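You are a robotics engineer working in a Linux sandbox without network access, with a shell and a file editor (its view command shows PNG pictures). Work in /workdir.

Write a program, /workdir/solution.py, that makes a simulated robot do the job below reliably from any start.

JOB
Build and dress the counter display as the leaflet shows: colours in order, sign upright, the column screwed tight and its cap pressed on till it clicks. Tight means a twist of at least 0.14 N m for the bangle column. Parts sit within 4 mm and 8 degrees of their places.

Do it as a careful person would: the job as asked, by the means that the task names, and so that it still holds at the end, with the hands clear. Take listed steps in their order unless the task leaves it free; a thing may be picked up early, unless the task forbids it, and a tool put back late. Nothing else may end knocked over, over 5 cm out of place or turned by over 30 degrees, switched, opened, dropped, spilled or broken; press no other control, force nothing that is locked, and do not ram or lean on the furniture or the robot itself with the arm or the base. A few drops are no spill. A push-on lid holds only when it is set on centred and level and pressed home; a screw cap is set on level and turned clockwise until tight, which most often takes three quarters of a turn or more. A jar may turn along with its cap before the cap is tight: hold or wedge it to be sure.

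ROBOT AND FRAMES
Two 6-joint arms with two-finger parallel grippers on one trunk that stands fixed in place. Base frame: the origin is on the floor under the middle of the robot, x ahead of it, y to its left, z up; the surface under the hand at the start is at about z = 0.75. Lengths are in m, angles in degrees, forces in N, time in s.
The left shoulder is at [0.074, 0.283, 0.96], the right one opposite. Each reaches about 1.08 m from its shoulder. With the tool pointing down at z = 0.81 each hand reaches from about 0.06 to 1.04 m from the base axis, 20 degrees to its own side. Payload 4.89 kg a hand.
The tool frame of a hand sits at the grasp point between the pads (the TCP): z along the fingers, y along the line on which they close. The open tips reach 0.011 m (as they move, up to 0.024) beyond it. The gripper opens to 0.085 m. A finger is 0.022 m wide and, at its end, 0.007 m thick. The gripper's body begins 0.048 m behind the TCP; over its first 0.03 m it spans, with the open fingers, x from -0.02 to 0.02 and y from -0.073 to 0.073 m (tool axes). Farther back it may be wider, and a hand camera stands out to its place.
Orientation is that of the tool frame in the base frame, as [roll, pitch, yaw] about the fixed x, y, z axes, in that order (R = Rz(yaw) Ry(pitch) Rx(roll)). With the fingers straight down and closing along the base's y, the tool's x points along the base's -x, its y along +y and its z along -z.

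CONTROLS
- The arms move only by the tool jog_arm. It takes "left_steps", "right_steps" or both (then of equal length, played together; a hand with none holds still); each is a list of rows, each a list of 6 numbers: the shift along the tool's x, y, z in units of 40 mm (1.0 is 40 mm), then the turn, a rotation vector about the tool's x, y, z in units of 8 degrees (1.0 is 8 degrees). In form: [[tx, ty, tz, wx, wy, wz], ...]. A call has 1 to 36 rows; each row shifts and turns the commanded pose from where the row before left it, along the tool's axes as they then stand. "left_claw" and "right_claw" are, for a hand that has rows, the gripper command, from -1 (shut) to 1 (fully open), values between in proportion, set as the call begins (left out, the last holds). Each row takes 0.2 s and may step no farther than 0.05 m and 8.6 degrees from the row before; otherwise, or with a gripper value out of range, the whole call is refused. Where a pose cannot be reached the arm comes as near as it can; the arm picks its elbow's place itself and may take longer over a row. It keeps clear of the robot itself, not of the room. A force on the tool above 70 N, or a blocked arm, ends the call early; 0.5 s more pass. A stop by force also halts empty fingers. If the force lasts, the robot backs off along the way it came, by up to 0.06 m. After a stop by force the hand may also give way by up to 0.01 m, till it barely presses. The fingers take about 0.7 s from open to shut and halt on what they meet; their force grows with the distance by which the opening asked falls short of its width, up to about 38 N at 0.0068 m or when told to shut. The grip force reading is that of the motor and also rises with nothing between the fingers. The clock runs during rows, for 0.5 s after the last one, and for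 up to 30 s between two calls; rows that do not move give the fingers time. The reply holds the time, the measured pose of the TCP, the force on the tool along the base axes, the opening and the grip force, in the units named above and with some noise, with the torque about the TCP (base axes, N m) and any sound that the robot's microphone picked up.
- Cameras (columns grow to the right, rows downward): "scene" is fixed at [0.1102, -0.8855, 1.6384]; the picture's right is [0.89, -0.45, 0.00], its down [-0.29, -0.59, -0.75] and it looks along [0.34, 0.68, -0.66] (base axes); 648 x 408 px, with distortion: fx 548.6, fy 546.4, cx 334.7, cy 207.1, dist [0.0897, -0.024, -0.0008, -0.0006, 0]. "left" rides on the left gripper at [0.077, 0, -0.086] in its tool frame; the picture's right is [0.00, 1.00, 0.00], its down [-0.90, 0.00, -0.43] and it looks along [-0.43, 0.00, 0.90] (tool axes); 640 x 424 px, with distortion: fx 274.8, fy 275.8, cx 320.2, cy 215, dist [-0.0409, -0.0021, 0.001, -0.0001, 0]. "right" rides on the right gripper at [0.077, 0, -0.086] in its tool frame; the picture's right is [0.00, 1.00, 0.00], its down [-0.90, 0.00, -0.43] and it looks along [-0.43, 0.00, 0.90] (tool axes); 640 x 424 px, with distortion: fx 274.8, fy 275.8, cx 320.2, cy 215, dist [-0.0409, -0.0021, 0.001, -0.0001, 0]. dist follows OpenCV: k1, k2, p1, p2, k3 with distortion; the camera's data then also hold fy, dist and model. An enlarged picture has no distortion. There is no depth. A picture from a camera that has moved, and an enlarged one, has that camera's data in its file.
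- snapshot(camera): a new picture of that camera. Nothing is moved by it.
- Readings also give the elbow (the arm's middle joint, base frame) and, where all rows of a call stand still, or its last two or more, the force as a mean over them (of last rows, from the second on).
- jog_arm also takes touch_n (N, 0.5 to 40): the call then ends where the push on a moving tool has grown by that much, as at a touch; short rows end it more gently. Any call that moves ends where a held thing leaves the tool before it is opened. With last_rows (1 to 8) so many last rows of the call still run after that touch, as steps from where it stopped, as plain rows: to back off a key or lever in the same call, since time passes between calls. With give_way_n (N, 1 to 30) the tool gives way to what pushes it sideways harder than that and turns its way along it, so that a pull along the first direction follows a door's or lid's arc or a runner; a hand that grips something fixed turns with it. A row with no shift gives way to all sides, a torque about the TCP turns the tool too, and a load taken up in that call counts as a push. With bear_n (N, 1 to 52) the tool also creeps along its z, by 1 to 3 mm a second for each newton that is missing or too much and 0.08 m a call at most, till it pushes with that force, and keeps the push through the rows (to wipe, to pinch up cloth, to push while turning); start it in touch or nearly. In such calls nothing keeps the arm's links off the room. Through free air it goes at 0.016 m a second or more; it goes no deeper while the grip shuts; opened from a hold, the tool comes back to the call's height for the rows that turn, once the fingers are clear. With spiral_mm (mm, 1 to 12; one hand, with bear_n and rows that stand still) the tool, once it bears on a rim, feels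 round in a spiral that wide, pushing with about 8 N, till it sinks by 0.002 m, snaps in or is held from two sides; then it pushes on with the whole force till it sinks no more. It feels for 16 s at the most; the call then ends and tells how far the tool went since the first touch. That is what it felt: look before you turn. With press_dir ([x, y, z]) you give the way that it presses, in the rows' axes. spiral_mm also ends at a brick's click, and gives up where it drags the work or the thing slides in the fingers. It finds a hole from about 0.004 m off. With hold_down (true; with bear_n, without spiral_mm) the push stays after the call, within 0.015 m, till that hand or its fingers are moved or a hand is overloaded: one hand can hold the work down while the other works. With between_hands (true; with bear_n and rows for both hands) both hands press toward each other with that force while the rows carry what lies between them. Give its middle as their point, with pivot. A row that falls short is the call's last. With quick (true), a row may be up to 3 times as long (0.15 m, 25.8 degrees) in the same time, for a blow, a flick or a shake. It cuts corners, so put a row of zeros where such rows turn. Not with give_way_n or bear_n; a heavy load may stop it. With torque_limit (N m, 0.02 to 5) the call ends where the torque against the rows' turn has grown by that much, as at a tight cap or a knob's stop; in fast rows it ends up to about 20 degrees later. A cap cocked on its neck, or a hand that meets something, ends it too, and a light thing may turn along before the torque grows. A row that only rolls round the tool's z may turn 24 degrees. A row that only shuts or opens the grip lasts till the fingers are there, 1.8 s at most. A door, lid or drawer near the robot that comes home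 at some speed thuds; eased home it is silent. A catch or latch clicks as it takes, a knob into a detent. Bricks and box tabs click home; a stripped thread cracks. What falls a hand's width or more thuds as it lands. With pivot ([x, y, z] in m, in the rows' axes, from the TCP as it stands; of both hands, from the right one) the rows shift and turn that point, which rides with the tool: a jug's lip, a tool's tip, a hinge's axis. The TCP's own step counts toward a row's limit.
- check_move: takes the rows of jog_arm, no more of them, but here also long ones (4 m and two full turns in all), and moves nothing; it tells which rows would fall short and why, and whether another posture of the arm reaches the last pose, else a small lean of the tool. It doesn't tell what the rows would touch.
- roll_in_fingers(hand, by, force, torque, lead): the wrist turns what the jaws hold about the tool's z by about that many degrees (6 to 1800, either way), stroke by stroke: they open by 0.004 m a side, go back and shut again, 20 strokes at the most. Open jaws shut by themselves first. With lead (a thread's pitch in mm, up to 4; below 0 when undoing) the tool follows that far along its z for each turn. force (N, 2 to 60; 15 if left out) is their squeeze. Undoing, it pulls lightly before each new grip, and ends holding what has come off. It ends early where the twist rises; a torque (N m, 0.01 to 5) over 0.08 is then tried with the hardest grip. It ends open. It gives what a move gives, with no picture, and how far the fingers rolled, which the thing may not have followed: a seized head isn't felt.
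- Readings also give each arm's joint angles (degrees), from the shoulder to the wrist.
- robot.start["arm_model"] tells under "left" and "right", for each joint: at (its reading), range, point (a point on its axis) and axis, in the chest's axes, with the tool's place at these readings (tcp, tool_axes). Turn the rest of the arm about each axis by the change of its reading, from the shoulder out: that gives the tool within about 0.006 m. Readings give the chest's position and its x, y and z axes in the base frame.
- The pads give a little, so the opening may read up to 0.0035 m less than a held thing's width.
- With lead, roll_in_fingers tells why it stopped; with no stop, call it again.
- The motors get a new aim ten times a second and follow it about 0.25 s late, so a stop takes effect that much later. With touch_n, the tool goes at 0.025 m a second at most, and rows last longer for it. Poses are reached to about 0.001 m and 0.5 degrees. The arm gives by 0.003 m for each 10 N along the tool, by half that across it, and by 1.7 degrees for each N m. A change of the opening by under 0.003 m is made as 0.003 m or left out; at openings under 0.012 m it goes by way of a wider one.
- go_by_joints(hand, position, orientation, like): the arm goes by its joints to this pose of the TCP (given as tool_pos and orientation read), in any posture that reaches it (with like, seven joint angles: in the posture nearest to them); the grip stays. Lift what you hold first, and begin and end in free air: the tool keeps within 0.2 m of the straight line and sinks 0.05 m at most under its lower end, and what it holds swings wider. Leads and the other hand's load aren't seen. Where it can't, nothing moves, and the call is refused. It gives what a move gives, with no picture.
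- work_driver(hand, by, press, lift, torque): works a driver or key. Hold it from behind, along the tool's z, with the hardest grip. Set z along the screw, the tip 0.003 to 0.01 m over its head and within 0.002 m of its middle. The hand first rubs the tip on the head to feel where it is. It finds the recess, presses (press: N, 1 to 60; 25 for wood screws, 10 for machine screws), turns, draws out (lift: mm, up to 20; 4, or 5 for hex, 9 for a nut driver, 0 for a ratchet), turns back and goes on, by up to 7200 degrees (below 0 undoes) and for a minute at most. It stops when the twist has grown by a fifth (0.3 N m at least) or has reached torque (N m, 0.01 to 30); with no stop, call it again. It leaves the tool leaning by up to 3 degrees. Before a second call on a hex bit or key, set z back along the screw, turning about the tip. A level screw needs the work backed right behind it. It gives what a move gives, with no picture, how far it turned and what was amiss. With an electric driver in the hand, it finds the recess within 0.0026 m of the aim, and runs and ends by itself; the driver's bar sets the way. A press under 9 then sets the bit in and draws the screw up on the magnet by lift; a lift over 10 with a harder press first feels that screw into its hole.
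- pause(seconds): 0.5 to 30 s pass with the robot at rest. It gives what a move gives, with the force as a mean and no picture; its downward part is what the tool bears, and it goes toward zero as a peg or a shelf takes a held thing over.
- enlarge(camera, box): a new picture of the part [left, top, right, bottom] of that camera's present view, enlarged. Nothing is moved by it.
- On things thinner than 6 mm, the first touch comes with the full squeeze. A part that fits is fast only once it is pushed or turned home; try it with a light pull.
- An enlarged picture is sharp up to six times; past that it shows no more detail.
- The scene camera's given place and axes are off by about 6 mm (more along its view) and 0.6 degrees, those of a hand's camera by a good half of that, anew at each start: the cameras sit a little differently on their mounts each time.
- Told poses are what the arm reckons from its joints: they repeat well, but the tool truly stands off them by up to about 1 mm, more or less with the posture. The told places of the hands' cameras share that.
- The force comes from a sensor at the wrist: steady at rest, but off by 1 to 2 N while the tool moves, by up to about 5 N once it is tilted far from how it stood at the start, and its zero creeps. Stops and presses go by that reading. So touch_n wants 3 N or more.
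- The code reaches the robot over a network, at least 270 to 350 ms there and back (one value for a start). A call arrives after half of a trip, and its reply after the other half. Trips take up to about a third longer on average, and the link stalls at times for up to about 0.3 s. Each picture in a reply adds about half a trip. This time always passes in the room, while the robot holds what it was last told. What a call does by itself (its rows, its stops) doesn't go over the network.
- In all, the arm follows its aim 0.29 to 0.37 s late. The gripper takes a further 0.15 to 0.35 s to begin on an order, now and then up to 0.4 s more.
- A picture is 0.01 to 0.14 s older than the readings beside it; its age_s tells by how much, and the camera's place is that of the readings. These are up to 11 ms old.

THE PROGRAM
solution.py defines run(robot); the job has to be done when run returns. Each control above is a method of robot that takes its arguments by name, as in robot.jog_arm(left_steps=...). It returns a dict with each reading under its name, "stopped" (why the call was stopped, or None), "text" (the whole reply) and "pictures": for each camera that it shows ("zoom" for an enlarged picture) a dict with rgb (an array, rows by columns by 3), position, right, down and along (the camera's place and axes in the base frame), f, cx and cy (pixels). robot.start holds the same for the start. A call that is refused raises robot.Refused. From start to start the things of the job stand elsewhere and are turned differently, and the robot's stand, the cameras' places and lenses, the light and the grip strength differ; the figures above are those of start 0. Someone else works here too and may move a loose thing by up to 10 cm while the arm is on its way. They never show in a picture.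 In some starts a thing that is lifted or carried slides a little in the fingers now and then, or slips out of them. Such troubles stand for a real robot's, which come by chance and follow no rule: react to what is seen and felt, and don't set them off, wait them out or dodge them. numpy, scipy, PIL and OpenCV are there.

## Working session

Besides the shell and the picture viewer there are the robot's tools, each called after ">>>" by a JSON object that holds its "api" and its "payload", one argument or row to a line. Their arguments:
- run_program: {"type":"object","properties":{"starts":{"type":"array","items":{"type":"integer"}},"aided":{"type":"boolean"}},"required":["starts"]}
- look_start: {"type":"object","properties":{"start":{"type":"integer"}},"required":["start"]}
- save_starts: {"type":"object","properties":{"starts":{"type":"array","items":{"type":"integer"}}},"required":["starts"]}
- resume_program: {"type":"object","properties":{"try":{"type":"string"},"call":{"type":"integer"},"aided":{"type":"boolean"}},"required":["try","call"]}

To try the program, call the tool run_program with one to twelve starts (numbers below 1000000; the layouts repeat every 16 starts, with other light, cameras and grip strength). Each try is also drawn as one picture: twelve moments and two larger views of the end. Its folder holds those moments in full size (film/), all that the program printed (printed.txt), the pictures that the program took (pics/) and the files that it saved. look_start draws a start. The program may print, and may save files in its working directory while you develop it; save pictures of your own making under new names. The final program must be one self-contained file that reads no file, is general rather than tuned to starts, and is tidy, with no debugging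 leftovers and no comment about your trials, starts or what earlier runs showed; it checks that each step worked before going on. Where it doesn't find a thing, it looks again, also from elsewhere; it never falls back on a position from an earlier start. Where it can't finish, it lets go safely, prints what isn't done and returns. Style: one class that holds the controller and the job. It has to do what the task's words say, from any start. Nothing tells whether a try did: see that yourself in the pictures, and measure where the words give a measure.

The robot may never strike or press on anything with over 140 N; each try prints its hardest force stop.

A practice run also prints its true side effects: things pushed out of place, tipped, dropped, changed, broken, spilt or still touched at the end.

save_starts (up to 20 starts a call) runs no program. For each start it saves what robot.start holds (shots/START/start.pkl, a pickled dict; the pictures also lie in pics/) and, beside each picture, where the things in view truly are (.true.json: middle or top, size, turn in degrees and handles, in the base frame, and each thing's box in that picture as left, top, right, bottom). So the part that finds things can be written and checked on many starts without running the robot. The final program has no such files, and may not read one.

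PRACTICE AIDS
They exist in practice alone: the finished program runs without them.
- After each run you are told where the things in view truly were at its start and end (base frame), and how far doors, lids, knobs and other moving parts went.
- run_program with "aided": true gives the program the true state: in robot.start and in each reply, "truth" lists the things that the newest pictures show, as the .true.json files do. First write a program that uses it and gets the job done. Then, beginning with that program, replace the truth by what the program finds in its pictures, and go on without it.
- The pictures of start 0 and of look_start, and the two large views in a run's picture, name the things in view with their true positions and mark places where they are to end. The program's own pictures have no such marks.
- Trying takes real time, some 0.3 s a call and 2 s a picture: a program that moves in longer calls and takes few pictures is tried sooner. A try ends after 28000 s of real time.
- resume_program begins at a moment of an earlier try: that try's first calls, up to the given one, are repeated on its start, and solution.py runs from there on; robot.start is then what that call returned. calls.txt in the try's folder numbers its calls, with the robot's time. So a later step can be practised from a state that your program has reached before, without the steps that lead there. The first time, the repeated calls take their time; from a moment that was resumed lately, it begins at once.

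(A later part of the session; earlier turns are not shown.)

```bash
cd /workdir; cat src/20_move.py src/30_see.py
```

```text
    # ------------------------------------------------------------------ the arms

    def pose(self, hand):
        """Where the TCP is and the tool's axes."""
        axes = Rotation.from_euler("xyz", self.readings[hand + "_orientation"], degrees=True).as_matrix()
        return posed(np.array(self.readings[hand + "_tool_pos"]) + self.offset[hand], axes)

    def opening(self, hand):
        return self.readings[hand + "_opening"]

    def kinematics(self, hand, joints):
        """The tool's pose at these joint angles, and the direction of each joint's axis with a point on it."""
        arm, frame = self.arms[hand], self.chest
        axes, points = np.empty((2, len(joints), 3))
        for k, (axis, point, change) in enumerate(zip(arm["axis"], arm["point"], np.radians(joints - arm["at"]))):
            axes[k], points[k] = frame.axes @ axis, outward(frame, point)
            turned = frame.axes @ turn(axis * change)
            frame = posed(points[k] - turned @ point, turned)
        return compose(frame, posed(arm["tcp"], arm["tool_axes"].T)), axes, points

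    def joints_for(self, hand, goal, joints):
        """The joint angles near the given ones that reach a pose, with points on the arm; None if there are none."""
        for _ in range(25):
            tool, axes, points = self.kinematics(hand, joints)
            miss = np.r_[goal.at - tool.at, cv2.Rodrigues(goal.axes @ tool.axes.T)[0].ravel()]
            if np.linalg.norm(miss) < 0.001:
                return joints, np.vstack([points[4:], np.linspace(points[3], points[4], 5)[:-1]])
            jacobian = np.hstack([np.cross(axes, tool.at - points), axes]).T
            step = np.degrees(jacobian.T @ np.linalg.solve(jacobian @ jacobian.T + 1e-4 * np.eye(6), miss))
            joints = joints + step * min(1, 25 / np.abs(step).max())
        return None, None

    def posture_is_easy(self, hand, joints, wrist):
        """Whether the joints keep off their stops, the elbow is bent, and the wrist is clear of the trunk and the other arm."""
        low, high = self.arms[hand]["range"].T
        shoulder = self.arms[other_hand(hand)]["point"][1]
        return (np.all(np.abs(joints - (low + high) / 2) <= np.maximum((high - low) / 2 - 5, 0.1))
                and joints[3] > 14 and 20 < joints[5] < 160 and wrist[1, 1] * SIDE[hand] > -0.15
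                and np.hypot(*wrist.T[:2]).min() > 0.15 and np.linalg.norm(inward(self.chest, wrist) - shoulder, axis=1).min() > 0.28)

    def reaches(self, hand, poses, joints=None):
        """Whether the arm can follow these poses with room to spare, from the given joint angles or from anywhere."""
        free, links = joints is None, []
        joints = self.arms[hand]["at"] if free else joints
        for pose in poses:
            joints, points = self.joints_for(hand, pose, joints)
            if joints is not None and free and not links:
                joints = np.r_[joints[:-1], (joints[-1] + 180) % 360 - 180]
            if joints is None or not self.posture_is_easy(hand, joints, points[:3]):
                return False
            links.append(points)
        return min(self.room(np.vstack(links), self.held and self.held.part, 0.08)) > 0.068

    def room(self, points, skip=None, reach=0.03):
        """How far points keep from the ground, and from everything else; beyond the reach it is not worked out."""
        floor, room = points[:, 2].min() - TABLE_TOP, reach
        if self.board is None:
            return floor, room
        room = min(room, (WALLS - inward(self.board, points)[:, :2].max(0)).min())
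        low = points[points[:, 2] < BASE_TOP + 0.012 + reach]
        for thing in (self.board, self.base):
            floor = thing.shape.distance(inward(thing, low)).min(initial=floor)
        middle, half = (points.max(0) + points.min(0)) / 2, np.ptp(points, axis=0) / 2
        for thing in self.parts + [self.leaflet] * (self.leaflet is not None):
            extent = np.abs(thing.axes) @ thing.shape.extent + reach
            if thing is not skip and np.all(np.abs(thing.at - middle) < half + extent):
                near = points[np.all(np.abs(points - thing.at) < extent, 1)]
                room = thing.shape.distance(inward(thing, near)).min(initial=room)
        return floor, room

    def hand_points(self, poses, opening, load=None):
        """Points on the gripper, and on what it holds, in all these poses."""
        skin = hand_skin(round(min(opening, 0.085) / MM))
        if load is not None:
            points = outward(load, np.vstack([load.part.shape.skin, load.part.shape.core]))
            skin = np.vstack([skin] + [points + UP * sag for sag in {0, load.sag}])
        return np.vstack([outward(pose, skin) for pose in poses])

    def drive(self, hand, poses, opening=None, **options):
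        """Takes a hand through poses, one to a row, and returns the last reply."""
        rows, last = [], self.aim[hand]
        for pose in poses:
            rows.append(np.r_[inward(last, pose.at) / 0.04, np.degrees(turn_vector(last.axes.T @ pose.axes)) / 8].tolist())
            last = pose
        grip = {} if opening is None else {hand + "_claw": float(np.clip(opening / 0.0425 - 1, -1, 1))}
        for first in range(0, len(rows), 36):
            reply = self.robot.jog_arm(**{hand + "_steps": rows[first:first + 36]}, **grip, **options)
            self.readings.update(reply)
            self.clicked |= "heard: snap" in reply["text"]
            if reply["stopped"]:
                break
        distance, degrees = apart(last, self.pose(hand))
        self.aim[hand] = self.pose(hand) if reply["stopped"] or distance > 0.002 or degrees > 1 else last
        return reply

    def bear(self, hand, poses, force, **options):
        """Goes through poses while pushing down with a force, then takes the push off again."""
        reply = self.drive(hand, poses, bear_n=force, press_dir=(-UP @ self.aim[hand].axes).tolist(), **options)
        if not reply["stopped"]:
            self.aim[hand] = shifted(self.pose(hand), -UP * force * ARM_GIVE)
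            self.move(hand, self.pose(hand), 0.004)
        return reply

    def move(self, hand, goal, step=0.02, **options):
        """Moves in a straight line and comes to rest."""
        return self.drive(hand, glide(self.aim[hand], goal, step) + [goal] * 2, **options)

    def set_fingers(self, hand, opening):
        self.drive(hand, [self.aim[hand]] * 3, opening)

    def ways(self, hand, goal, opening):
        """The corners of ways to a pose, the simplest and lowest first.

        At each end the hand goes straight up, or back along its fingers, or turns them down. The last ways lead through open space.
        """
        start, hub = self.aim[hand], posed([0.5, 0.15 * SIDE[hand], 1.0], facing(0))

        def raised(pose, level, manner):
            pose = (pose, backed(pose, 0.03), posed(pose.at, turn(swing(pose.axes[:, 2], -UP)) @ pose.axes))[manner]
            return shifted(pose, UP * max(0, level - self.hand_points([pose], opening, self.held)[:, 2].min()))

        distance, degrees = apart(start, goal)
        if distance < 0.06 and degrees < 20:
            yield [start, start, goal]
        for by, levels in (([], (0.865, 0.9, 0.93, 0.98, 1.05)), ([hub], (0.865, 0.95))):
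            for first, last, level in itertools.product(range(3), range(3), levels):
                yield [start, raised(start, level, first), *by, raised(goal, level, last), goal]

    def route(self, hand, goal, opening):
        """The legs of a way to a pose that keeps clear of everything, as low as is safe, or None.

        Only the first and the last leg may come as close to things as the two ends do.
        The fingers take the new opening after the first.
        """
        joints, now = np.array(self.readings[hand + "_joint angles"], float), self.opening(hand)

        def room(poses, width):
            return min(CLEAR, *self.room(self.hand_points(poses, width, self.held), self.held and self.held.part))

        leaving, arriving = room([self.aim[hand]], now), room([goal], opening)
        for corners in self.ways(hand, goal, opening) if arriving > 0.001 else ():
            pairs = list(itertools.pairwise(corners))
            needs = [leaving, *[CLEAR] * (len(pairs) - 2), arriving if len(pairs) > 2 else min(leaving, arriving)]
            for long in [None] + [k for k in range(1, len(pairs) - 1) if apart(*pairs[k])[1] > 1]:
                legs = []
                for k, ((one, other), need) in enumerate(zip(pairs, needs)):
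                    if room([one] + glide(one, other, 0.012, long_way=k == long), opening if k else now) < need - 0.002:
                        break
                    leg = glide(one, other, 0.03 if self.held else 0.045, long_way=k == long) + [other]
                    legs.append(leg if apart(one, other) > (0.0005, 0.1) else [])
                else:
                    if self.reaches(hand, sum(legs, []) + [goal], joints):
                        return legs
        return None

    def fly(self, hand, goal, opening=None, **options):
        """Takes a hand to a pose in free air, with a new opening if one is given, and tells whether it got there."""
        change = opening is not None and abs(opening - self.opening(hand)) > 0.002
        legs = self.route(hand, goal, opening if change else self.opening(hand))
        if legs is None or change and legs[0] and self.drive(hand, legs[0])["stopped"]:
            return False
        if change:
            legs[0] = [self.aim[hand]] * 4
        reply = self.drive(hand, sum(legs, []) + [goal], opening, **options)
        distance, degrees = apart(goal, self.pose(hand))
        if not reply["stopped"] and (0.002 < distance < 0.02 or 1 < degrees < 6):
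            reply = self.move(hand, goal)
        distance, degrees = apart(goal, self.pose(hand))
        return not reply["stopped"] and distance < 0.004 and degrees < 2

    def travel(self, hand, goal, opening=None, **options):
        """Flies a hand to a pose, once the other one is out of the way."""
        self.take_turn(hand)
        return self.fly(hand, goal, opening, **options)

    def hands(self):
        """Both hands, the one at work first."""
        return sorted(SIDE, key=lambda hand: hand != self.active)

    def take_turn(self, hand):
        """Parks the other arm before this one begins to work."""
        if self.active != hand:
            self.park(other_hand(hand))
            self.active = hand

    def park(self, hand):
        """Takes an empty hand to its own side, high over the bench."""
        if not any(self.fly(hand, posed([x, 0.36 * SIDE[hand], 1.1], facing(0)), 0.085) for x in (0.35, 0.4)):
            raise RuntimeError(f"the {hand} arm cannot get out of the way")
    # ------------------------------------------------------------------ pictures

    def look(self, hand, part=None):
        """A new picture; given a part, it is enlarged about it and knows what else may be in the way."""
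        if part is None:
            return self.make_view(hand, self.robot.snapshot(camera=hand)["pictures"][hand])
        frame = self.frames[hand]
        x, y, depth = inward(self.camera(hand, self.pose(hand)), part.at)
        half = frame.size / 2 * np.clip((0.04 + max(part.shape.size)) * frame.focus / depth / frame.size[1], 0.2, 1.0)
        middle = np.clip(np.array([x, y]) / depth * frame.focus + frame.middle, half, frame.size - half)
        box = np.r_[middle - half, middle + half].round().astype(int).tolist()
        view = self.make_view(hand, self.robot.enlarge(camera=hand, box=box)["pictures"]["zoom"])
        sight = np.linspace(part.at, view.at, 20)
        view.screens = [thing for thing in [self.base, self.board] + self.parts if thing is not part
                        and thing.shape.distance(inward(thing, sight)).min() < max(part.shape.size) / 2 + 0.01]
        return view

    def camera(self, hand, tool):
        """The pose of a hand's camera for a pose of the tool."""
        mount = self.mount[hand]
        return compose(tool, posed(CAMERA_AT + CAMERA_AXES @ mount[3:], CAMERA_AXES @ turn(mount[:3])))

    def make_view(self, hand, picture):
        """A hand camera's picture, rid of its distortion and ready for measuring."""
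        rgb = np.asarray(picture["rgb"], np.float32)
        lens = np.array([[picture["f"], 0, picture["cx"]], [0, picture.get("fy", picture["f"]), picture["cy"]], [0, 0, 1]])
        if "dist" in picture:
            warp = cv2.initUndistortRectifyMap(lens, np.array(picture["dist"], float), None, lens, rgb.shape[1::-1], cv2.CV_32F)
            rgb = np.clip(cv2.remap(rgb, *warp, cv2.INTER_CUBIC, borderMode=cv2.BORDER_REPLICATE), 0, 255)
        smooth = cv2.GaussianBlur(rgb, (0, 0), 0.7)
        grey = smooth.mean(2)
        tones = np.int16(np.dstack([np.log(grey + 12), -1.3 * np.diff(smooth) / (grey[..., None] + 30)]) / GRAIN)
        view = Record(hand=hand, rgb=np.uint8(rgb + 0.5), tones=tones, lens=lens, colour=None, edges={}, screens=[],
                      opening=self.opening(hand), told=shifted(self.pose(hand), -self.offset[hand]))
        self.place_view(view)
        return view

    def place_view(self, view):
        """Applies the calibration to a view and works out where its own gripper is in the way."""
        vars(view).update(vars(self.camera(view.hand, shifted(view.told, self.offset[view.hand]))))
        mount = self.camera(view.hand, posed(np.zeros(3), np.eye(3)))
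        rows, columns = view.rgb.shape[:2]
        pixels = np.dstack(np.meshgrid(np.arange(1.5, columns + 2, 4), np.arange(1.5, rows + 2, 4)))
        rays = self.rays(view, pixels.reshape(-1, 2)) @ mount.axes.T
        depth = np.full(len(rays), np.inf, np.float32)
        for middle, axes, half in list(zip(*hand_boxes(view.opening)))[:-3]:
            start, pace = (mount.at - middle) @ axes, 1 / (rays @ axes + 1e-12)
            enter = (-start * pace - (half + 0.0005) * np.abs(pace)).max(1)
            leave = (-start * pace + (half + 0.0005) * np.abs(pace)).min(1)
            depth = np.where((enter < leave) & (enter > 0), np.minimum(depth, enter), depth)
        view.gripper_depth = ndimage.minimum_filter(depth.reshape(pixels.shape[:2]), 3)

    @staticmethod
    def rays(view, pixels):
        """The directions of pixels in the camera's axes, with a depth of one."""
        return np.c_[pixels, np.ones(len(pixels))] @ np.linalg.inv(view.lens).T

    @staticmethod
    def project(view, points):
        """The pixels of points, and their depths."""
        seen = (points - view.at) @ (view.axes @ view.lens.T)
        depth = np.maximum(seen[..., 2], 1e-3)
        return seen[..., :2] / depth[..., None], depth

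    @staticmethod
    def shown(view, pixels, depth):
        """Which of the projected points lie in the picture and clear of the gripper."""
        rows, columns = view.rgb.shape[:2]
        u, v = np.clip(pixels[..., 0], 0, columns - 1), np.clip(pixels[..., 1], 0, rows - 1)
        inside = (u > 3) & (u < columns - 4) & (v > 3) & (v < rows - 4)
        return inside & (depth < view.gripper_depth[v.astype(int) // 4, u.astype(int) // 4])

    @staticmethod
    def unscreened(view, points):
        """Which points no other thing hides."""
        clear = np.ones(len(points), bool)
        for thing in view.screens:
            march = points[:, None] + unit(view.at - points)[:, None] * np.arange(0.002, 0.1, 0.003)[:, None]
            clear &= thing.shape.distance(inward(thing, march)).min(1) > -0.0005
        return clear

    @staticmethod
    def sample(image, pixels):
        """The values of an image at pixels; those of a map that is kept in whole grains come as floats."""
        pixels = np.asarray(pixels, np.float32)
        values = cv2.remap(image, pixels[..., 0], pixels[..., 1], cv2.INTER_LINEAR)
        return values * GRAIN if image.dtype == np.int16 else values

    def on_level(self, view, pixels, height):
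        """The points at a given height that pixels look at."""
        rays = self.rays(view, pixels) @ view.axes.T
        return view.at + rays * (height - view.at[2]) / np.minimum(rays[:, 2:], -1e-3)

    # ------------------------------------------------------------------ the base and the calibration

    @staticmethod
    def dark_spots(view):
        """The middles of the small dark spots on bright ground in a picture."""
        grey = cv2.GaussianBlur(view.rgb.mean(2), (0, 0), 0.6)
        ground = cv2.morphologyEx(grey, cv2.MORPH_CLOSE, np.ones((27, 27)))
        dark = 1 - grey / (ground + 1)
        labels, _ = ndimage.label((dark > 0.33) & (ground > 0.6 * np.percentile(grey, 98)))
        spots = []
        for label, (down, across) in enumerate(ndimage.find_objects(labels), 1):
            if min(down.start, across.start) < 5 or max(down.stop - down.start, across.stop - across.start) > 26:
                continue
            window = slice(down.start - 4, down.stop + 4), slice(across.start - 4, across.stop + 4)
            core = labels[window] == label
            near = ndimage.binary_dilation(core, iterations=2)
            rim = ndimage.binary_dilation(near, iterations=2) & ~near
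            level = np.median(grey[window][rim])
            if core.sum() < 8 or grey[window][rim].min() < 0.7 * level:
                continue
            shade = 1 - grey[window] / level
            weight = np.clip((shade / np.percentile(shade[core], 80) - 0.25) / 0.5, 0, 1) * near
            spots.append(np.array(ndimage.center_of_mass(weight))[::-1] + [window[1].start, window[0].start])
        return np.array(spots).reshape(-1, 2)

    def match_base(self, view):
        """The base's pose from the pattern of its holes in one picture, or None."""
        spots = self.dark_spots(view)
        if not 6 <= len(spots) <= 150:
            return None
        points = self.on_level(view, spots, BASE_TOP)
        best, least = None, np.inf
        for (i, j), (a, b) in itertools.product(itertools.permutations(range(len(points)), 2), ((0, 3), (1, 4))):
            seen, known = points[j] - points[i], HOLES[b] - HOLES[a]
            scale = np.linalg.norm(seen) / np.linalg.norm(known)
            if abs(scale - 1) < 0.07:
                axes = turn(swing(known, seen) * UP)
                origin = points[i] - scale * axes @ HOLES[a]
                gaps = np.linalg.norm((origin + scale * HOLES @ axes.T)[:, None] - points, axis=2).min(1)
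                miss = np.minimum(gaps, 0.005).sum()
                if (gaps < 0.004).sum() >= 6 and miss < least:
                    best, least = Record(at=origin, axes=axes, shape=SHAPES["base"]), miss
        return best

    def hole_pixels(self, view, base, within):
        """Which of the base's holes a picture shows, and where."""
        spots = self.dark_spots(view)
        pixels, depth = self.project(view, base.at + HOLES @ base.axes.T)
        if not len(spots):
            return np.zeros(len(HOLES), bool), pixels
        gaps = np.linalg.norm(pixels[:, None] - spots, axis=2) * (depth / view.lens[0, 0])[:, None]
        return (gaps.min(1) < within) & self.shown(view, pixels, depth), spots[gaps.argmin(1)]

    def solve_mounts(self, views):
        """Finds how each camera sits on its hand, the base's pose and the offset between the arms."""
        sights = [(view, *self.hole_pixels(view, self.base, 0.018)) for view in views]
        sights = [sight for sight in sights if sight[1].sum() >= 3]
        first = np.r_[np.zeros(15), self.base.at[:2], BASE_TOP, turn_vector(self.base.axes)[2]]
        spread = np.r_[[0.01] * 3, [0.005] * 3, [0.01] * 3, [0.005] * 3, [0.001] * 3, 1, 1, 0.002, 1]

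        def misses(x):
            self.mount, self.offset = {"left": x[:6], "right": x[6:12]}, {"left": x[12:15] / 2, "right": -x[12:15] / 2}
            self.base.at, self.base.axes, out = x[15:18], turn(x[18] * UP), []
            for view, found, pixels in sights:
                vars(view).update(vars(self.camera(view.hand, shifted(view.told, self.offset[view.hand]))))
                out.append((self.project(view, outward(self.base, HOLES))[0] - pixels)[found].ravel() / 0.3)
            return np.concatenate([*out, (x - first) / spread])

        left = misses(least_squares(misses, first, loss="soft_l1", x_scale=1e-3).x)
        for view in views:
            self.place_view(view)
        counts = [sum(sight[0].hand == hand for sight in sights) for hand in SIDE]
        return min(counts) >= 4 and np.median(np.abs(left)) < 1.5

    # ------------------------------------------------------------------ fitting outlines

    def outline(self, view, shape, at, axes, most=400, creases=True):
        """The visible outline of a shape, with a block's creases: the points, their pixels, outward normals and depths."""
        eye = (view.at - at) @ axes
        front = shape.faces @ np.r_[eye, -1]
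        rim = np.flatnonzero(front.max(0) > 0 if creases and shape.creased else front[0] * front[1] < 0)
        points, along, one, two = shape.edges[:, rim[::len(rim) // most + 1]]
        sight, out = unit(eye - points), one + two
        normal = unit(np.cross(along, sight))
        normal *= np.sign(np.einsum("ij,ij->i", normal, out))[:, None]
        reach = min(np.linalg.norm(shape.size), 0.09)
        march = (points + 0.0003 * normal)[:, None] + sight[:, None] * reach * np.linspace(0.1, 1, 18)[:, None] ** 2
        clear = shape.distance(march).min(1) > 0
        points, along, normal = at + points[clear] @ axes.T, along[clear] @ axes.T, normal[clear] @ axes.T
        (pixels, ahead, beside), (depth, _, _) = self.project(
            view, np.stack([points, points + MM * along, points + MM * normal]))
        flat = unit((ahead - pixels)[:, ::-1] * [1, -1])
        scale = np.einsum("ij,ij->i", flat, beside - pixels) / MM
        keep = self.shown(view, pixels, depth) & self.unscreened(view, points) & (points[:, 2] > self.ground(points) - 0.003)
        return Record(points=points[keep], normal=normal[keep], pixels=pixels[keep], depth=depth[keep],
                      flat=(flat * np.sign(scale)[:, None])[keep], scale=np.abs(scale)[keep])

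    def edge_offsets(self, view, line, reach):
        """How far the nearest clear edge lies outside each point of an outline, and how clear it is."""
        span = int(np.ceil(reach * line.scale.mean())) + 2
        steps = np.arange(-span - 1, span + 2)
        across = line.pixels[:, None] + steps[:, None] * line.flat[:, None]
        beside = line.flat[:, None, ::-1] * [1.3, -1.3]
        corner = np.array(view.rgb.shape[1::-1]) - 1
        before, tones, after = (self.sample(view.tones, np.clip(across + k * beside, 0, corner)) for k in (-1, 0, 1))
        tones = (before + tones + after) / 3
        slope = np.linalg.norm(tones[:, 2:] - tones[:, :-2], axis=2)
        askew = np.linalg.norm(after - before, axis=2)[:, 2:-2]
        left, middle, right = slope[:, :-2], slope[:, 1:-1], slope[:, 2:]
        offsets = (steps[2:-2] + 0.5 * (right - left) / np.maximum(2 * middle - left - right, 1e-6)) / line.scale[:, None]
        clear = middle**2 / (middle**2 + 3 * askew**2 + 0.03**2) * ((middle >= left) & (middle > right))
        best = (clear * middle**0.15 * np.exp(-0.7 * (offsets / reach) ** 2)).argmax(1)
        rows = np.arange(len(best))
        return np.clip(offsets[rows, best], -0.05, 0.05), clear[rows, best]

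    def refine(self, shape, at, axes, views, reach=0.004, trust=(0.01, 0.01, 0.01, 0.5, 0.5, 0.5), frame=np.eye(3)):
        """Pulls a shape's outline onto the edges; trust is how far the first pose may be off, along a frame's axes."""
        first_at, first_axes, frames = at, axes, np.kron(np.eye(2), frame)
        stiffness = frames / np.square(trust) @ frames.T
        for shrink in (1, 0.8, 0.6, 0.45, 0.3, 0.2, 0.1, 0.1):
            rows, offsets, weights, widths = [], [], [], []
            for view in views:
                line = self.outline(view, shape, at, axes)
                if len(line.points) > 5:
                    width = max(reach * shrink, 0.9 / line.scale.mean(), 0.0005)
                    offset, clear = self.edge_offsets(view, line, width)
                    rows.append(np.c_[line.normal, np.cross(line.points - at, line.normal)])
                    offsets.append(offset)
                    weights.append(clear / (0.0005 + 0.6 / line.scale) ** 2)
                    widths.append(np.full(len(offset), width))
            if not rows:
                break
            rows, offsets, weights, widths = (np.concatenate(item) for item in (rows, offsets, weights, widths))
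            pull = stiffness @ np.r_[first_at - at, turn_vector(first_axes @ axes.T)]
            step = np.zeros(6)
            for _ in range(4):
                weighted = rows.T * weights / (1 + (2 * (offsets - rows @ step) / widths) ** 2) ** 2
                step = np.linalg.solve(weighted @ rows + stiffness, weighted @ offsets + pull)
            at, axes = at + step[:3], turn(step[3:]) @ axes
        return Record(at=at, axes=axes, shape=shape)

    def agreement(self, shape, at, axes, views, printed=None):
        """The share of a shape's outline that lies on edges.

        It counts for less if the edges all run one way. On a printed thing, those with its colour beyond them don't count.
        """
        total, count = 0.0, 0
        for view in views:
            line = self.outline(view, shape, at, axes)
            if len(line.points) > 5:
                width = max(0.9 / line.scale.mean(), 0.0005)
                offset, clear = self.edge_offsets(view, line, width)
                match = clear * np.exp(-0.5 * (offset / width) ** 2)
                if printed:
                    match *= 1 - self.sample(self.colour_map(view, printed), [line.pixels + 3 * line.flat])[0]
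                ways = (line.flat @ np.array([about_z(way)[:2, 0] for way in range(0, 180, 15)]).T) ** 4
                worst = np.min((match @ ways + 3 * match.mean()) / (ways.sum(0) + 3))
                total += len(match) * match.mean() ** 0.6 * worst**0.4
                count += len(match)
        return total / (count + 8)

    def balance_colours(self, views):
        """Learns from the mat how bright each camera is and what cast it has."""
        points = outward(self.board, np.array([[x, y, -0.02] for x in (-0.11, 0.1) for y in np.arange(-0.15, 0.16, 0.03)]))
        for hand in SIDE:
            colours = []
            for view in (view for view in views if view.hand == hand):
                pixels, depth = self.project(view, points)
                colours += list(self.sample(cv2.blur(view.rgb, (5, 5)), [pixels])[0, self.shown(view, pixels, depth)])
            self.white[hand] = np.float32(np.median(colours, 0) / MAT_COLOUR)
```

```bash
cd /workdir; cat src/40_find.py src/50_survey.py
```

```text
    # ------------------------------------------------------------------ finding the parts

    def map_ground(self):
        """Draws the heights of the table, the board and the base into a map with a cell per millimetre."""
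        self.map_corner = self.board.at[:2] - 0.8
        self.heights = np.full((1600, 1600), TABLE_TOP, np.float32)
        for thing, holes in ((self.board, RACK_HOLES), (self.base, HOLES)):
            for across, along, (_, top) in thing.shape.bounds:
                corners = np.c_[across[[0, 1, 1, 0]], along[[0, 0, 1, 1]], np.zeros(4)]
                cv2.fillConvexPoly(self.heights, self.cells(thing, corners), BASE_TOP + top)
            for hole in holes:
                cv2.circle(self.heights, self.cells(thing, hole).tolist(), 7, BASE_TOP + hole[2] - 0.012, -1)

    def cells(self, thing, points):
        """The cells of the map under points of a thing."""
        return np.round((outward(thing, points)[..., :2] - self.map_corner) / MM).astype(np.int32)

    def ground(self, points):
        """The height of the fixed things under points."""
        cells = np.float32((points[..., :2] - self.map_corner) / MM).reshape(-1, points.shape[-2] if points.ndim > 1 else 1, 2)
        heights = cv2.remap(self.heights, cells, None, cv2.INTER_NEAREST, borderMode=cv2.BORDER_REPLICATE)
        return heights.reshape(points.shape[:-1])

    def resting_height(self, shape, places, axes):
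        """How high the middle of a shape lies when it rests on the ground at these places."""
        skin = shape.skin @ axes.T
        skin = skin[skin[:, 2] < skin[:, 2].min() + 0.025]
        return (self.ground(places[..., None, :2] + skin[:, :2]) - skin[:, 2]).max(-1)

    def colour_map(self, view, colour):
        """How much each pixel looks like a colour, from 0 to 1."""
        if view.colour != colour:
            red, green, blue = cv2.split(cv2.GaussianBlur(view.rgb / self.white[view.hand], (0, 0), 0.7))
            level = np.maximum(np.maximum(red, green), blue)
            chroma = (red - (green + blue) / 2 + 0.866j * (green - blue)) / (level + 0.05)
            if colour == "white":
                like = np.clip((0.3 - np.abs(chroma)) / 0.1, 0, 1) * np.clip((level - 0.33) / 0.15, 0, 1)
            elif colour == "black":
                like = np.clip((0.27 - level) / 0.1, 0, 1) * np.clip((0.3 - np.abs(chroma)) / 0.1, 0, 1)
            else:
                off = np.degrees(np.angle(chroma * np.exp(-1j * np.radians(HUES[colour]))))
                pale = 0.3 if colour in LIKE_WOOD else 0.14
                like = np.clip((np.abs(chroma) - pale) / 0.2, 0, 1) * np.exp(-(off / 15) ** 4)
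            view.colour, view.likeness = colour, np.int16(like / GRAIN)
        return view.likeness

    def edge_map(self, view, blur):
        """The direction of the sharp edges near each pixel, as a vector of the doubled angle."""
        if not view.edges:
            across, down = (cv2.Sobel(view.tones * GRAIN, cv2.CV_32F, k, 1 - k) / 4 for k in (1, 0))
            doubled = (across**2 - down**2).sum(2) + 2j * (across * down).sum(2)
            slope, normal = np.sqrt(np.abs(doubled)), np.exp(0.5j * np.angle(doubled))
            pixels = np.dstack(np.meshgrid(np.arange(slope.shape[1]), np.arange(slope.shape[0])))
            near, far = ([self.sample(slope, pixels + side * k * np.dstack([normal.real, normal.imag])) for side in (1, -1)]
                         for k in (1, 3))
            sharp = np.maximum(slope - (far[0] + far[1]) / 2, 0) * (slope >= np.maximum(*near))
            free = np.isinf(view.gripper_depth).repeat(4, 0).repeat(4, 1)[:slope.shape[0], :slope.shape[1]]
            edges = normal**2 * free * sharp**2 / (sharp**2 + 0.04**2)
            view.edges[0] = np.int16(np.dstack([edges.real, edges.imag]) / GRAIN)
        if blur not in view.edges:
            spread = cv2.GaussianBlur(view.edges[0] * GRAIN, (0, 0), blur) * blur * 2.5
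            view.edges[blur] = np.int16(spread / np.maximum(np.linalg.norm(spread, axis=2, keepdims=True), 1) / GRAIN)
        return view.edges[blur]

    def best_views(self, views, at, count):
        """The views that show a point largest."""
        sights = [(view, *self.project(view, at)) for view in views]
        sights = [(view.lens[0, 0] / depth, view) for view, pixel, depth in sights if self.shown(view, pixel, depth)]
        return [view for _, view in sorted(sights, key=lambda sight: -sight[0])[:count]]

    def search(self, kind, colour, middle, views, rests, step, lifts=(0,)):
        """The likely poses of a part on a grid about a place, resting on the ground or lifted off it, the best first."""
        shape, cells = SHAPES[kind], np.arange(-10, 11) * step
        places = np.stack(np.meshgrid(middle[0] + cells, middle[1] + cells, [TABLE_TOP + 0.02]), -1).reshape(-1, 3)
        tint = [self.sample(self.colour_map(view, colour), self.project(view, places[None])[0]).max() for view in views]
        if sum(tint) <= 0.3 * len(views):
            return []
        found = []
        for axes, lift in itertools.product(rests, lifts):
            places[:, 2] = self.resting_height(shape, places, axes) + lift
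            centre = np.r_[middle[:2], places[:, 2].max()]
            edges, tint, total = np.zeros(len(places)), 0, 4
            for view in views:
                line = self.outline(view, shape, centre, axes, most=60, creases=False)
                if len(line.points) > 5:
                    matrix = (view.axes @ view.lens.T).astype(np.float32)
                    seen = np.float32(line.points - view.at) @ matrix + (np.float32(places - centre) @ matrix)[:, None]
                    pixels, scale = seen[..., :2] / seen[..., 2:], line.scale.mean()
                    near = self.sample(self.edge_map(view, max(1.5, round(0.6 * step * scale))), pixels)
                    u, v = np.float32(line.flat.T)
                    along = np.maximum(near[..., 0] * (u * u - v * v) + near[..., 1] * (2 * u * v), 0)
                    edges += along.sum(1) - np.hypot(along @ u, along @ v) * (kind != "leaflet")
                    tint += self.sample(self.colour_map(view, colour), pixels - np.float32(line.flat * scale * 0.002)).sum(1)
                    total += len(line.points)
            scores = edges / total * np.minimum(0.1 + 1.5 * tint / total, 1)
            grid = scores.reshape(len(cells), -1)
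            peaks = np.flatnonzero((grid == ndimage.maximum_filter(grid, 9)) & (grid > 0.5 * grid.max()))
            found += [Record(score=scores[k], at=places[k].copy(), axes=axes, lift=lift) for k in peaks]
        return sorted(found, key=lambda pose: -pose.score)

    def sign_poses(self, views):
        """The likely poses of the sign, however it lies or leans, from the corners of its colour in single pictures."""
        corners, found = SHAPES["sign"].extent * np.array([[0, 1, 1], [0, 1, -1], [0, -1, -1], [0, -1, 1]]), []
        for view in views:
            patches, _ = cv2.findContours(np.uint8(self.colour_map(view, "wine") * GRAIN > 0.5), cv2.RETR_EXTERNAL,
                                          cv2.CHAIN_APPROX_SIMPLE)
            for hull in (cv2.convexHull(patch) for patch in patches if cv2.contourArea(patch) > 1500):
                quad = np.float64(cv2.approxPolyDP(hull, 0.025 * cv2.arcLength(hull, True), True))
                for pixels in (quad, np.roll(quad, 1, 0)) if len(quad) == 4 else ():
                    _, *solutions = cv2.solvePnPGeneric(corners, pixels, view.lens, None, flags=cv2.SOLVEPNP_IPPE)
                    found += [compose(view, posed(at.ravel(), turn(vector))) for vector, at, miss in zip(*solutions) if miss < 4]
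        return [self.fit("sign", "wine", pose, self.best_views(views, pose.at, 8), reach=0.008) for pose in found]

    def sweep(self, kind, colour, views, area=BENCH, lifts=(0,)):
        """The places in an area that look like a part."""
        found = []
        for window in itertools.product(*(np.arange(low + 0.04, high, 0.08) for low, high in area), [-0.01]):
            middle = outward(self.board, np.array(window))
            if not self.behind_leaflet(middle, 0.04):
                over_base = self.base.shape.distance(inward(self.base, middle)) < 0.05
                found += self.search(kind, colour, middle, self.best_views(views, middle, 5), RESTS[kind][0], 0.004,
                                     lifts if over_base else (0,))
        return found

    def behind_leaflet(self, point, margin):
        local = (point - self.leaflet.at) @ self.leaflet.axes
        return local[0] > margin and abs(local[1]) < self.leaflet.shape.size[1] / 2 - margin

    def rate(self, part, views):
        """How well a part in its pose explains the pictures, by its edges and its colour."""
        tint = [0.0]
        for view in views:
            points = outward(part, part.shape.core)
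            pixels, depth = self.project(view, points)
            seen = self.shown(view, pixels, depth) & self.unscreened(view, points)
            tint += list(self.sample(self.colour_map(view, part.colour), [pixels])[0, seen])
        printed = part.colour if part.kind == "sign" else None
        return self.agreement(part.shape, part.at, part.axes, views, printed) * min(1.0, np.mean(tint) / 0.6) ** 0.7

    def fit(self, kind, colour, pose, views, **limits):
        """A part fitted to the pictures from a first pose, with its score."""
        part = self.refine(SHAPES[kind], pose.at, pose.axes, views, **limits)
        part.kind, part.colour, part.placed = kind, colour, False
        part.score = self.rate(part, views)
        return part

    def fit_near(self, kind, colour, place, views, lift=0):
        """The fitted poses of a part near a place."""
        views = self.best_views(views, place, 8)
        poses = self.search(kind, colour, place, views[:5], RESTS[kind][1], 0.002, lift + np.array([0, -4, 4] if lift else [0]) * MM)
        return [self.fit(kind, colour, pose, views) for pose in poses[:3]]

    def reads_upright(self, sign, views):
        """Whether a sign's pose has its print the right way up: the longer line of words is the upper one."""
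        along, up = np.meshgrid(np.arange(44, 68, 0.7) * MM, np.arange(2, 18) * MM)
        ink = 0.0
        for view, end in itertools.product(views, (1, -1)):
            halves = [self.project(view, outward(sign, np.dstack([0 * up, end * along, half * up]))) for half in (1, -1)]
            if all(self.shown(view, *half).all() for half in halves):
                upper, lower = (np.median(self.sample(view.tones, pixels)[..., 0].std(1)) for pixels, _ in halves)
                ink += (upper - lower) * abs(unit(inward(sign, view.at))[0])
        self.note("ink", round(float(ink), 3))  #D
        return ink >= 0

    def shows_bore(self, cap, views):
        """Whether the upper side of a cap is the one with the bore."""
        top = cap.at + 0.005 * cap.axes[:, 2] * np.sign(cap.axes[2, 2])
        bore = self.refine(SHAPES["cap's bore"], top, cap.axes, views, trust=(0.001, 0.001, 0.004, 1e-3, 1e-3, 1e-3))
        return self.agreement(bore.shape, bore.at, bore.axes, views) > LIKELY

    @staticmethod
    def gap(one, other):
        """How far two things are apart; below zero they overlap."""
        points = one.at + np.vstack([one.shape.core, one.shape.skin]) @ one.axes.T
        return other.shape.distance((points - other.at) @ other.axes).min()

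    def identify(self, kinds, colour, views, **where):
        """Looks for parts of one family and colour beside those that are known."""
        seeds, known = [], self.parts
        poses = [pose for kind in set(kinds) for pose in self.sweep(kind, colour, views, **where)]
        for pose in sorted(poses, key=lambda pose: -pose.score):
            taken = seeds + [part for part in known if not (part.placed and part.colour != colour)]
            if len(seeds) < 1 + 2 * len(kinds) and not self.behind_leaflet(pose.at, -0.01) and all(
                    np.linalg.norm((pose.at - other.at)[:2]) > 0.02 for other in taken):
                seeds.append(pose)
        fits = [fit for seed in seeds for kind in set(kinds) for fit in self.fit_near(kind, colour, seed.at, views, seed.lift)]
        fits += self.sign_poses(views) if "sign" in kinds else []
        for step in (step for step in self.steps if step.kind in kinds and step.colour == colour and not step.part):
            place = compose(self.base, step.place)
            fits.append(self.fit(step.kind, colour, place, self.best_views(views, place.at, 8), trust=[0.001] * 6))
        found, missing = [], list(kinds)
        for fit in sorted(fits, key=lambda fit: -fit.score):
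            if fit.kind in missing and fit.score > 0.25 and (
                    fit.kind == "sign" or all(self.gap(fit, other) > -0.0015 for other in found + known)):
                self.settle(fit)
                found.append(fit)
                missing.remove(fit.kind)
        return found

    def find_leaflet(self, views):
        """Fits the leaflet's easel, which the hands have to keep clear of."""
        windows = itertools.product((0.27, 0.35), np.arange(-0.2, 0.21, 0.1), [0])
        poses = [pose for window in windows for pose in
                 self.search("leaflet", "white", self.board.at + self.board.axes @ window, views, RESTS["leaflet"], 0.004)[:2]]
        fits = [self.refine(SHAPES["leaflet"], pose.at, pose.axes, views, trust=(0.01, 0.01, 1e-4, 1e-3, 1e-3, 0.05))
                for pose in sorted(poses, key=lambda pose: -pose.score)[:12]]
        return max(fits, key=lambda fit: self.agreement(fit.shape, fit.at, fit.axes, views), default=None)

    # ------------------------------------------------------------------ looking about

    def viewpoint(self, hand, target, distance, slant, yaw):
        """The tool's pose for a view of a point, so many degrees off the vertical; None if the arm can't get there."""
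        axes = facing(yaw, 25.5 - slant)
        pose = posed(target - axes @ (distance * CAMERA_AXES[:, 2] + CAMERA_AT), axes)
        return pose if min(self.room(self.hand_points([pose], 0.085))) > 0.018 and self.reaches(hand, [pose]) else None

    def in_sight(self, part, eye):
        """Whether nothing stands between an eye and a part, save what the part sits on."""
        sight = np.linspace(part.at, eye, 40)[3:]
        return all(thing.shape.distance(inward(thing, sight)).min() > 0.008 for thing in self.parts + [self.leaflet]
                   if thing is not part and thing.shape.distance(inward(thing, part.at)) > 0.003)

    def look_from(self, hand, target, choices, part=None):
        """A view of a point from the first of the choices (distance, slant, yaw) that can be had, or None."""
        for choice in choices:
            pose = self.viewpoint(hand, target, *choice)
            if pose and (part is None or self.in_sight(part, self.camera(hand, pose).at)) and self.travel(hand, pose, 0.085):
                return self.look(hand, part)
        return None

    def find_base(self):
        """Looks for the base from high above, further and further afield."""
        for hand, x, y in (("right", 0.52, -0.03), ("left", 0.45, 0.1), ("right", 0.66, -0.1), ("left", 0.66, 0.2),
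                           ("right", 0.36, -0.2), ("left", 0.36, 0.25)):
            view = self.look_from(hand, np.array([x, y, BASE_TOP]), [(0.44, 20, 0), (0.44, 5, 0)])
            self.base = view and self.match_base(view)
            if self.base:
                self.base.at[2] = BASE_TOP
                return
        raise RuntimeError("the display's base is not to be seen")

    def calibrate(self):
        """Views the base from all sides with both hands, to learn how their cameras sit; returns the views."""
        self.find_base()
        self.board = Record(at=self.base.at, axes=self.base.axes, shape=SHAPES["board"])
        views = []
        for extra in (0, 20):
            for hand, side in SIDE.items():
                for distance, yaw, slant in ((0.3, 0, 45), (0.25, -75, 15), (0.27, -140, 25), (0.25, 75, 30), (0.21, 0, 15)):
                    choices = [(distance, slant, side * yaw * share + extra) for share in (1, 0.7, 0.4)]
                    views.append(self.look_from(hand, outward(self.base, np.array([0, 0.03, 0])), choices))
            views = [view for view in views if view]
            told = {hand: shifted(self.aim[hand], -self.offset[hand]) for hand in SIDE}
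            solved = self.solve_mounts(views)
            self.aim = {hand: shifted(told[hand], self.offset[hand]) for hand in SIDE}
            if solved:
                self.board.at, self.board.axes = self.base.at, self.base.axes
                self.map_ground()
                self.balance_colours(views)
                self.leaflet = self.find_leaflet(views)
                return views
        raise RuntimeError("the cameras could not be calibrated on the base")

    def survey(self, skew=0, sights=BENCH_VIEWS):
        """Views from several sides, each hand taking its own half of the table."""
        views = []
        for hand, (x, y, yaw, slant) in itertools.product(self.hands(), sights):
            target = outward(self.board, np.array([x, y * SIDE[hand], -0.01]))
            yaws = (yaw + skew + np.array([0, 30, -30])) * SIDE[hand]
            views.append(self.look_from(hand, target, itertools.product((0.28, 0.33), (slant, slant / 3, slant + 15), yaws)))
        return [view for view in views if view]

    def hand_for(self, point):
        """The hand that looks at a point: the one at work, unless the point lies well on the other side."""
        return self.active if point[1] * SIDE[self.active] > -0.13 else nearer_hand(point)

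    def views_round(self, point):
        """Views of the surroundings of a point from three sides."""
        hand, target = self.hand_for(point), np.r_[point[:2], BASE_TOP]
        views = [self.look_from(hand, target, itertools.product((0.27, 0.33), (28, 12), yaw + np.array([0, 25, -25, 50, -50])))
                 for yaw in (100, 0, -100)]
        return [view for view in views if view]

    def close_views(self, part, skew=0):
        """Enlarged views of a part from two sides; the sign's long edges need a third, from behind."""
        hand = self.hand_for(part.at)
        sides = [np.array([40, 65, 20, 90, 125]) * side + skew for side in (1, -1)]
        sides += [np.array([-140, 140, -120, 120, 180])] * (part.kind == "sign")
        views = [self.look_from(hand, part.at, itertools.product((0.19, 0.26), (38, 25, 12), yaws), part) for yaws in sides]
        return [view for view in views if view]
```

```bash
cd /workdir; cat src/60_plan.py src/80_job.py
```

```text
    # ------------------------------------------------------------------ choosing a grip

    def clearance(self, part, poses, opening):
        """The room that the hand has in these poses; over the ground, which is well known, it needs less."""
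        floor, room = self.room(self.hand_points(poses, opening), part, reach=0.012)
        return min(4 * (floor - 0.0005), room)

    def stances(self, part, grip, places, lift, budgets):
        """For each hand the best pose of the tool, within its budget, that holds a part by a grip in one of these places."""
        width, tools, best, budgets = grip.width, [], {}, dict(budgets)
        for place, likeness in itertools.product(places, likenesses(part.kind)):
            tool = compose(posed(place.at, place.axes @ likeness), inverse(grip))
            tilt, drop = angle(tool.axes[:, 2], -UP), getattr(place, "drop", 0)
            if tilt < 56 and (abs(tool.axes[2, 1]) < 0.3 or part.kind == "sign"):
                shun = sum(distance < 0.02 and degrees < 25 for distance, degrees in (apart(tool, bad) for bad in self.shunned))
                tools.append((tilt / 60 + abs(tool.axes[2, 1]) + 0.2 * (1 + tool.axes[0, 0]) + drop / 0.015 + shun, tool, drop))
        for ease, tool, drop in sorted(tools, key=lambda item: item[0]):
            for spare in (0.018, 0.009):
                ways = [([tool], width + spare), ([tool], width),
                        ([backed(tool, k * STAND_OFF) for k in (0.3, 0.65, 1)], width + spare),
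                        ([shifted(tool, UP * lift * k) for k in (0.3, 0.65, 1)], width)]
                room, cost = 1.0, ease + 0.3 * (spare < 0.01)
                for poses, opening in ways:
                    if room >= 0.003 and cost + crowding(room) < max(budgets.values()) - 0.1:
                        room = min(room, self.clearance(part, poses, opening))
                    else:
                        room = 0
                cost += crowding(room)
                for hand in budgets:
                    if room >= 0.003 and cost < budgets[hand] and self.reaches(
                            hand, [tool, backed(tool, STAND_OFF), shifted(tool, UP * (lift + 0.04))]):
                        best[hand] = Record(tool=tool, opening=width + spare, drop=drop, sink=0, cost=cost, room=room)
                        budgets[hand] = cost
        return best

    def plan(self, part, places, final, hands=SIDE):
        """The best hand and grip to take a part to one of some places, on the display or aside; None if there is none."""
        best, least, how = None, 9.0, HANDLING[part.kind]
        sides = {hand: min(side * part.at[1], max(side * place.at[1] for place in places)) for hand, side in SIDE.items()
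                 if hand in hands}
        stretch = {hand: 4 * max(0, -side) + 0.05 * (hand != self.active) for hand, side in sides.items() if side > -0.25}
        for grip in (grip for grip in grips(part.kind) if grip.lean <= how.lean or not final):
            budgets = {hand: least - grip.cost - cost for hand, cost in stretch.items() if grip.cost + cost < least - 0.15}
            picks = budgets and self.stances(part, grip, [part], 0.03, budgets)
            puts = picks and self.stances(part, grip, places, final * how.entry + 0.012,
                                          {hand: budgets[hand] - picks[hand].cost for hand in picks})
            for hand, put in puts.items():
                cost = grip.cost + stretch[hand] + picks[hand].cost + put.cost
                if cost < least:
                    best, least = Record(hand=hand, grip=grip, pick=picks[hand], put=put, final=final, cost=cost), cost
        return best

    def plan_home(self, part, step, hands=SIDE):
        """A plan that takes a part straight to its place, or None."""
        goal = compose(self.base, step.place)
        places = [Record(**vars(shifted(goal, UP * drop)), drop=drop) for drop in HANDLING[part.kind].drops]
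        return self.plan(part, places, True, hands)

    def free_spots(self, part):
        """Points on the mat where a part can be set down, far from everything else."""
        grid = np.array(list(itertools.product(np.arange(-0.16, 0.09, 0.02), np.arange(-0.32, 0.33, 0.02), [-0.02])))
        spots, radius = [], max(part.shape.size) / 2
        for ground in outward(self.board, grid):
            _, room = self.room(ground[None] + 0.03 * UP, part, reach=0.09)
            rim = ground + np.array([about_z(yaw)[0] for yaw in range(0, 360, 20)]) * (radius + 0.012)
            if np.ptp(self.ground(np.vstack([rim, (rim + ground) / 2]))) < 0.001 and room > radius + 0.015:
                spots.append((0.05 * np.linalg.norm(ground - part.at) - room, ground))
        chosen = []
        for _, ground in sorted(spots, key=lambda spot: spot[0]):
            if all(np.linalg.norm(ground - other) > 0.07 for other in chosen):
                chosen.append(ground)
        return chosen[:4]

    def places_aside(self, part, step):
        """Choices of poses on the mat for a part: first those from which it can be taken straight to its place."""
        if part.kind == "sign":
            yield [compose(self.board, posed(SIGN_STAND + UP * part.shape.size[2] / 2, np.eye(3)))]
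            return
        tilts = {"column": (0, 90), "bangle": (0, 40), "cap": (0, 40, 90), "ring": (0, 40)}.get(part.kind, (90,))
        spots, rest = self.free_spots(part), []
        for tilt, yaw in ((tilt, yaw) for tilt in tilts for yaw in ((180, 135, 225, 90, 270) if tilt else (0,))):
            axes = about_z(yaw) @ turn([0.0, np.radians(tilt), 0.0])
            places = [posed(spot - UP * (part.shape.skin @ axes[2]).min(), axes @ about_z(spin))
                      for spot in spots for spin in ((0, 90) if part.kind == "holder" else (0,))]
            if tilt == 90:
                rest += places
                places = [place for place in places if self.leads_home(part, place, step)]
            yield from [places] * bool(places)
        yield from [rest] * bool(rest)

    def leads_home(self, part, place, step):
        """Whether a part that lay in some other place could be taken from there to its own."""
        now = posed(part.at, part.axes)
        vars(part).update(vars(place))
        plan = self.plan_home(part, step)
        vars(part).update(vars(now))
        return plan is not None

    def plan_aside(self, part, step):
        """A plan that sets a part down on the mat, where it can be gripped better, or None."""
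        return next(filter(None, (self.plan(part, places, False) for places in self.places_aside(part, step))), None)

    def plan_relief(self, hand, step):
        """A plan that sets what a hand holds down on the mat, or None."""
        held = self.held
        for places in self.places_aside(held.part, step):
            for put in self.stances(held.part, held, places, 0.012, {hand: 9.0}).values():
                return Record(hand=hand, grip=posed(held.at, held.axes), put=put, final=False)
        return None

    def plan_edges(self, sign):
        """A plan that takes a flat sign by its long edges, the finger tips sunk to the ground, and offers it; or None."""
        plans = []
        for grip in edge_grips():
            for hand, pick in self.stances(sign, grip, [sign], 0.03, dict.fromkeys(SIDE, 9.0)).items():
                offer = compose(self.board, posed([-0.11, 0, 0.13], about_z(-90 * SIDE[hand]) @ turn([0, np.pi / 4, 0])))
                offer = compose(offer, inverse(grip))
                if self.reaches(hand, [offer, backed(offer, STAND_OFF)]):
                    pick.opening, pick.sink = grip.width + 0.009, 0.008
                    cost = grip.cost + pick.cost - SIDE[hand] * sign.at[1]
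                    plans.append(Record(hand=hand, grip=grip, pick=pick, offer=offer, cost=cost))
        return min(plans, key=lambda plan: plan.cost, default=None)

    def way_out(self, part, obstacles):
        """The shift that drags a part, with no climb, to where it lies level and has most room; None if there is none."""
        heights, skin = self.heights.copy(), outward(part, part.shape.skin)
        for other in obstacles + [self.leaflet]:
            if other is not part:
                top = outward(other, other.shape.skin)[:, 2].max()
                cv2.fillConvexPoly(heights, cv2.convexHull(self.cells(other, other.shape.skin)), top)
        covered = cv2.fillConvexPoly(np.zeros(heights.shape, np.uint8), cv2.convexHull(self.cells(part, part.shape.skin)), 1)
        footprint, middle = np.argwhere(covered)[::3, ::-1], self.cells(part, np.zeros(3))
        room = functools.cache(lambda level: cv2.distanceTransform(np.uint8(heights < level + 0.002), cv2.DIST_L2, 3))
        options = []
        for way in (about_z(yaw)[0] for yaw in range(0, 360, 15)):
            ahead, passed = skin @ way, 0.0
            lead = skin[ahead > ahead.max() - 0.003, 2].min()
            for distance in range(5, 140, 5):
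                shift = np.round(way[:2] * distance).astype(int)
                across, down = (footprint + shift).T
                under = heights[down, across]
                level, passed = under.max(), under[covered[down, across] == 0].max(initial=passed)
                if passed > lead + 0.002 or way[0] < 0 and inward(self.board, part.at + way * distance * MM)[0] < -0.18:
                    break
                support = cv2.convexHull(np.int32(footprint[under > level - 0.002]))
                margin = cv2.pointPolygonTest(support, middle.tolist(), True)
                if distance >= 15 and margin > (6 if part.kind == "sign" else 2) and level < lead + 0.002:
                    options.append((min(room(level)[down, across].min(), 30) + min(margin, 20) / 2 - distance / 8, way * distance * MM))
        return max(options, key=lambda option: option[0], default=(0, None))[1]

    # ------------------------------------------------------------------ the job

    def sits(self, part, step):
        """Whether a part is in the place of a step; one that is still to be fastened may stand a little proud."""
        seen = compose(inverse(compose(self.base, step.place)), part)
        square = part.shape.turned or abs(seen.axes[0, 0]) > np.cos(np.radians(6))
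        proud = np.clip(seen.at[2], 0, 0.006 * step.to_fasten)
        self.note("off", np.round(seen.at / MM, 1), round(angle(seen.axes[:, 2], UP), 1))  #D
        slack = 0.0025 if part.kind == "sign" else 0.0032
        return np.linalg.norm(seen.at - UP * proud) < slack and angle(seen.axes[:, 2], UP) < 7 and square

    def carry(self, part, step):
        """Takes a part to its place, or to where it can be gripped better."""
        plan = self.plan_home(part, step) or self.plan_aside(part, step)
        self.note("plan", plan and (plan.hand, plan.final, plan.grip.lean, float(round(plan.grip.cost, 1)), float(round(plan.cost, 1)), round(plan.pick.room / MM), round(plan.put.room / MM), float(plan.put.drop)))  #D
        if plan:
            if self.pick(part, plan):
                self.deliver(plan, step)
        elif part.kind == "sign" and (edges := self.plan_edges(part)):
            if self.pick(part, edges) and (plan := self.hand_over(edges, step)):
                self.deliver(plan, step)
        else:
            self.drag(part)

    def accept(self, part, step):
        """Marks a step as done."""
        vars(part).update(vars(compose(self.base, step.place)), placed=True)
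        step.part, self.shunned, self.clicked = part, [], False

    def advance(self, step):
        """Looks at the part of a step, and then carries it, fastens it, or accepts it where it is."""
        fasten = {"column": self.screw, "cap": self.press}.get(step.kind)
        step.tries += 1
        if step.tries > 14:
            raise RuntimeError(f"the {step.colour} {step.kind} does not go into its place")
        part = self.locate(step.kind, step.colour, outward(self.base, step.place.at))
        if step.balked or not self.sits(part, step):
            if fasten and not step.to_fasten:
                raise RuntimeError(f"the {step.kind} is fast, but not in its place")
            self.carry(part, step)
            step.balked = False
        elif step.to_fasten:
            step.to_fasten = step.balked = not fasten(part)
            self.check_base()
        else:
            self.accept(part, step)

    def review(self):
        """Looks again at the parts that sit loosely on top, and takes back the step of any that has left its place.

        One on which a fallen part leans is left as it is.
        """
        for step in reversed(self.steps):
            if not step.part or step.kind in ("column", "bangle", "cap"):
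                continue
            covered = any(other.part and bears(step, other) for other in self.steps)
            if not covered and all(other.placed or self.gap(step.part, other) > 0.005 for other in self.parts):
                part, step.part = step.part, None
                if self.inspect(part) and part.kind == step.kind and self.sits(part, step):
                    self.accept(part, step)
                else:
                    self.note("undone", step.kind, step.colour)  #D
                    part.placed, self.disturbed = False, True

    def stand_clear(self):
        """Sets down whatever a hand still holds, and takes both hands away from the display."""
        if self.held:
            self.set_down(self.active)
        for hand in self.hands():
            self.park(hand)

    def build(self):
        """Does the steps in their order; after every mishap it takes stock anew and reviews what is done."""
        self.take_stock(self.calibrate() + self.survey())
        while step := next((step for step in self.steps if not step.part), None):
            self.advance(step)
            if all(step.part for step in self.steps):
                self.review()
            while self.disturbed:
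                self.take_stock(self.views_round(self.base.at) + self.survey())
                self.review()

    def run(self):
        """Builds the display, stands clear whatever has happened, and says how far it got."""
        for stage in (self.build, self.stand_clear):
            try:
                stage()
            except Exception as trouble:
                print(f"Stopped: {trouble}")
        undone = [f"{step.colour} {step.kind}" for step in self.steps if not step.part]
        print("Not done: " + ", ".join(undone) if undone else "The display is built and dressed.")


def run(robot):
    DisplayBuilder(robot).run()
```

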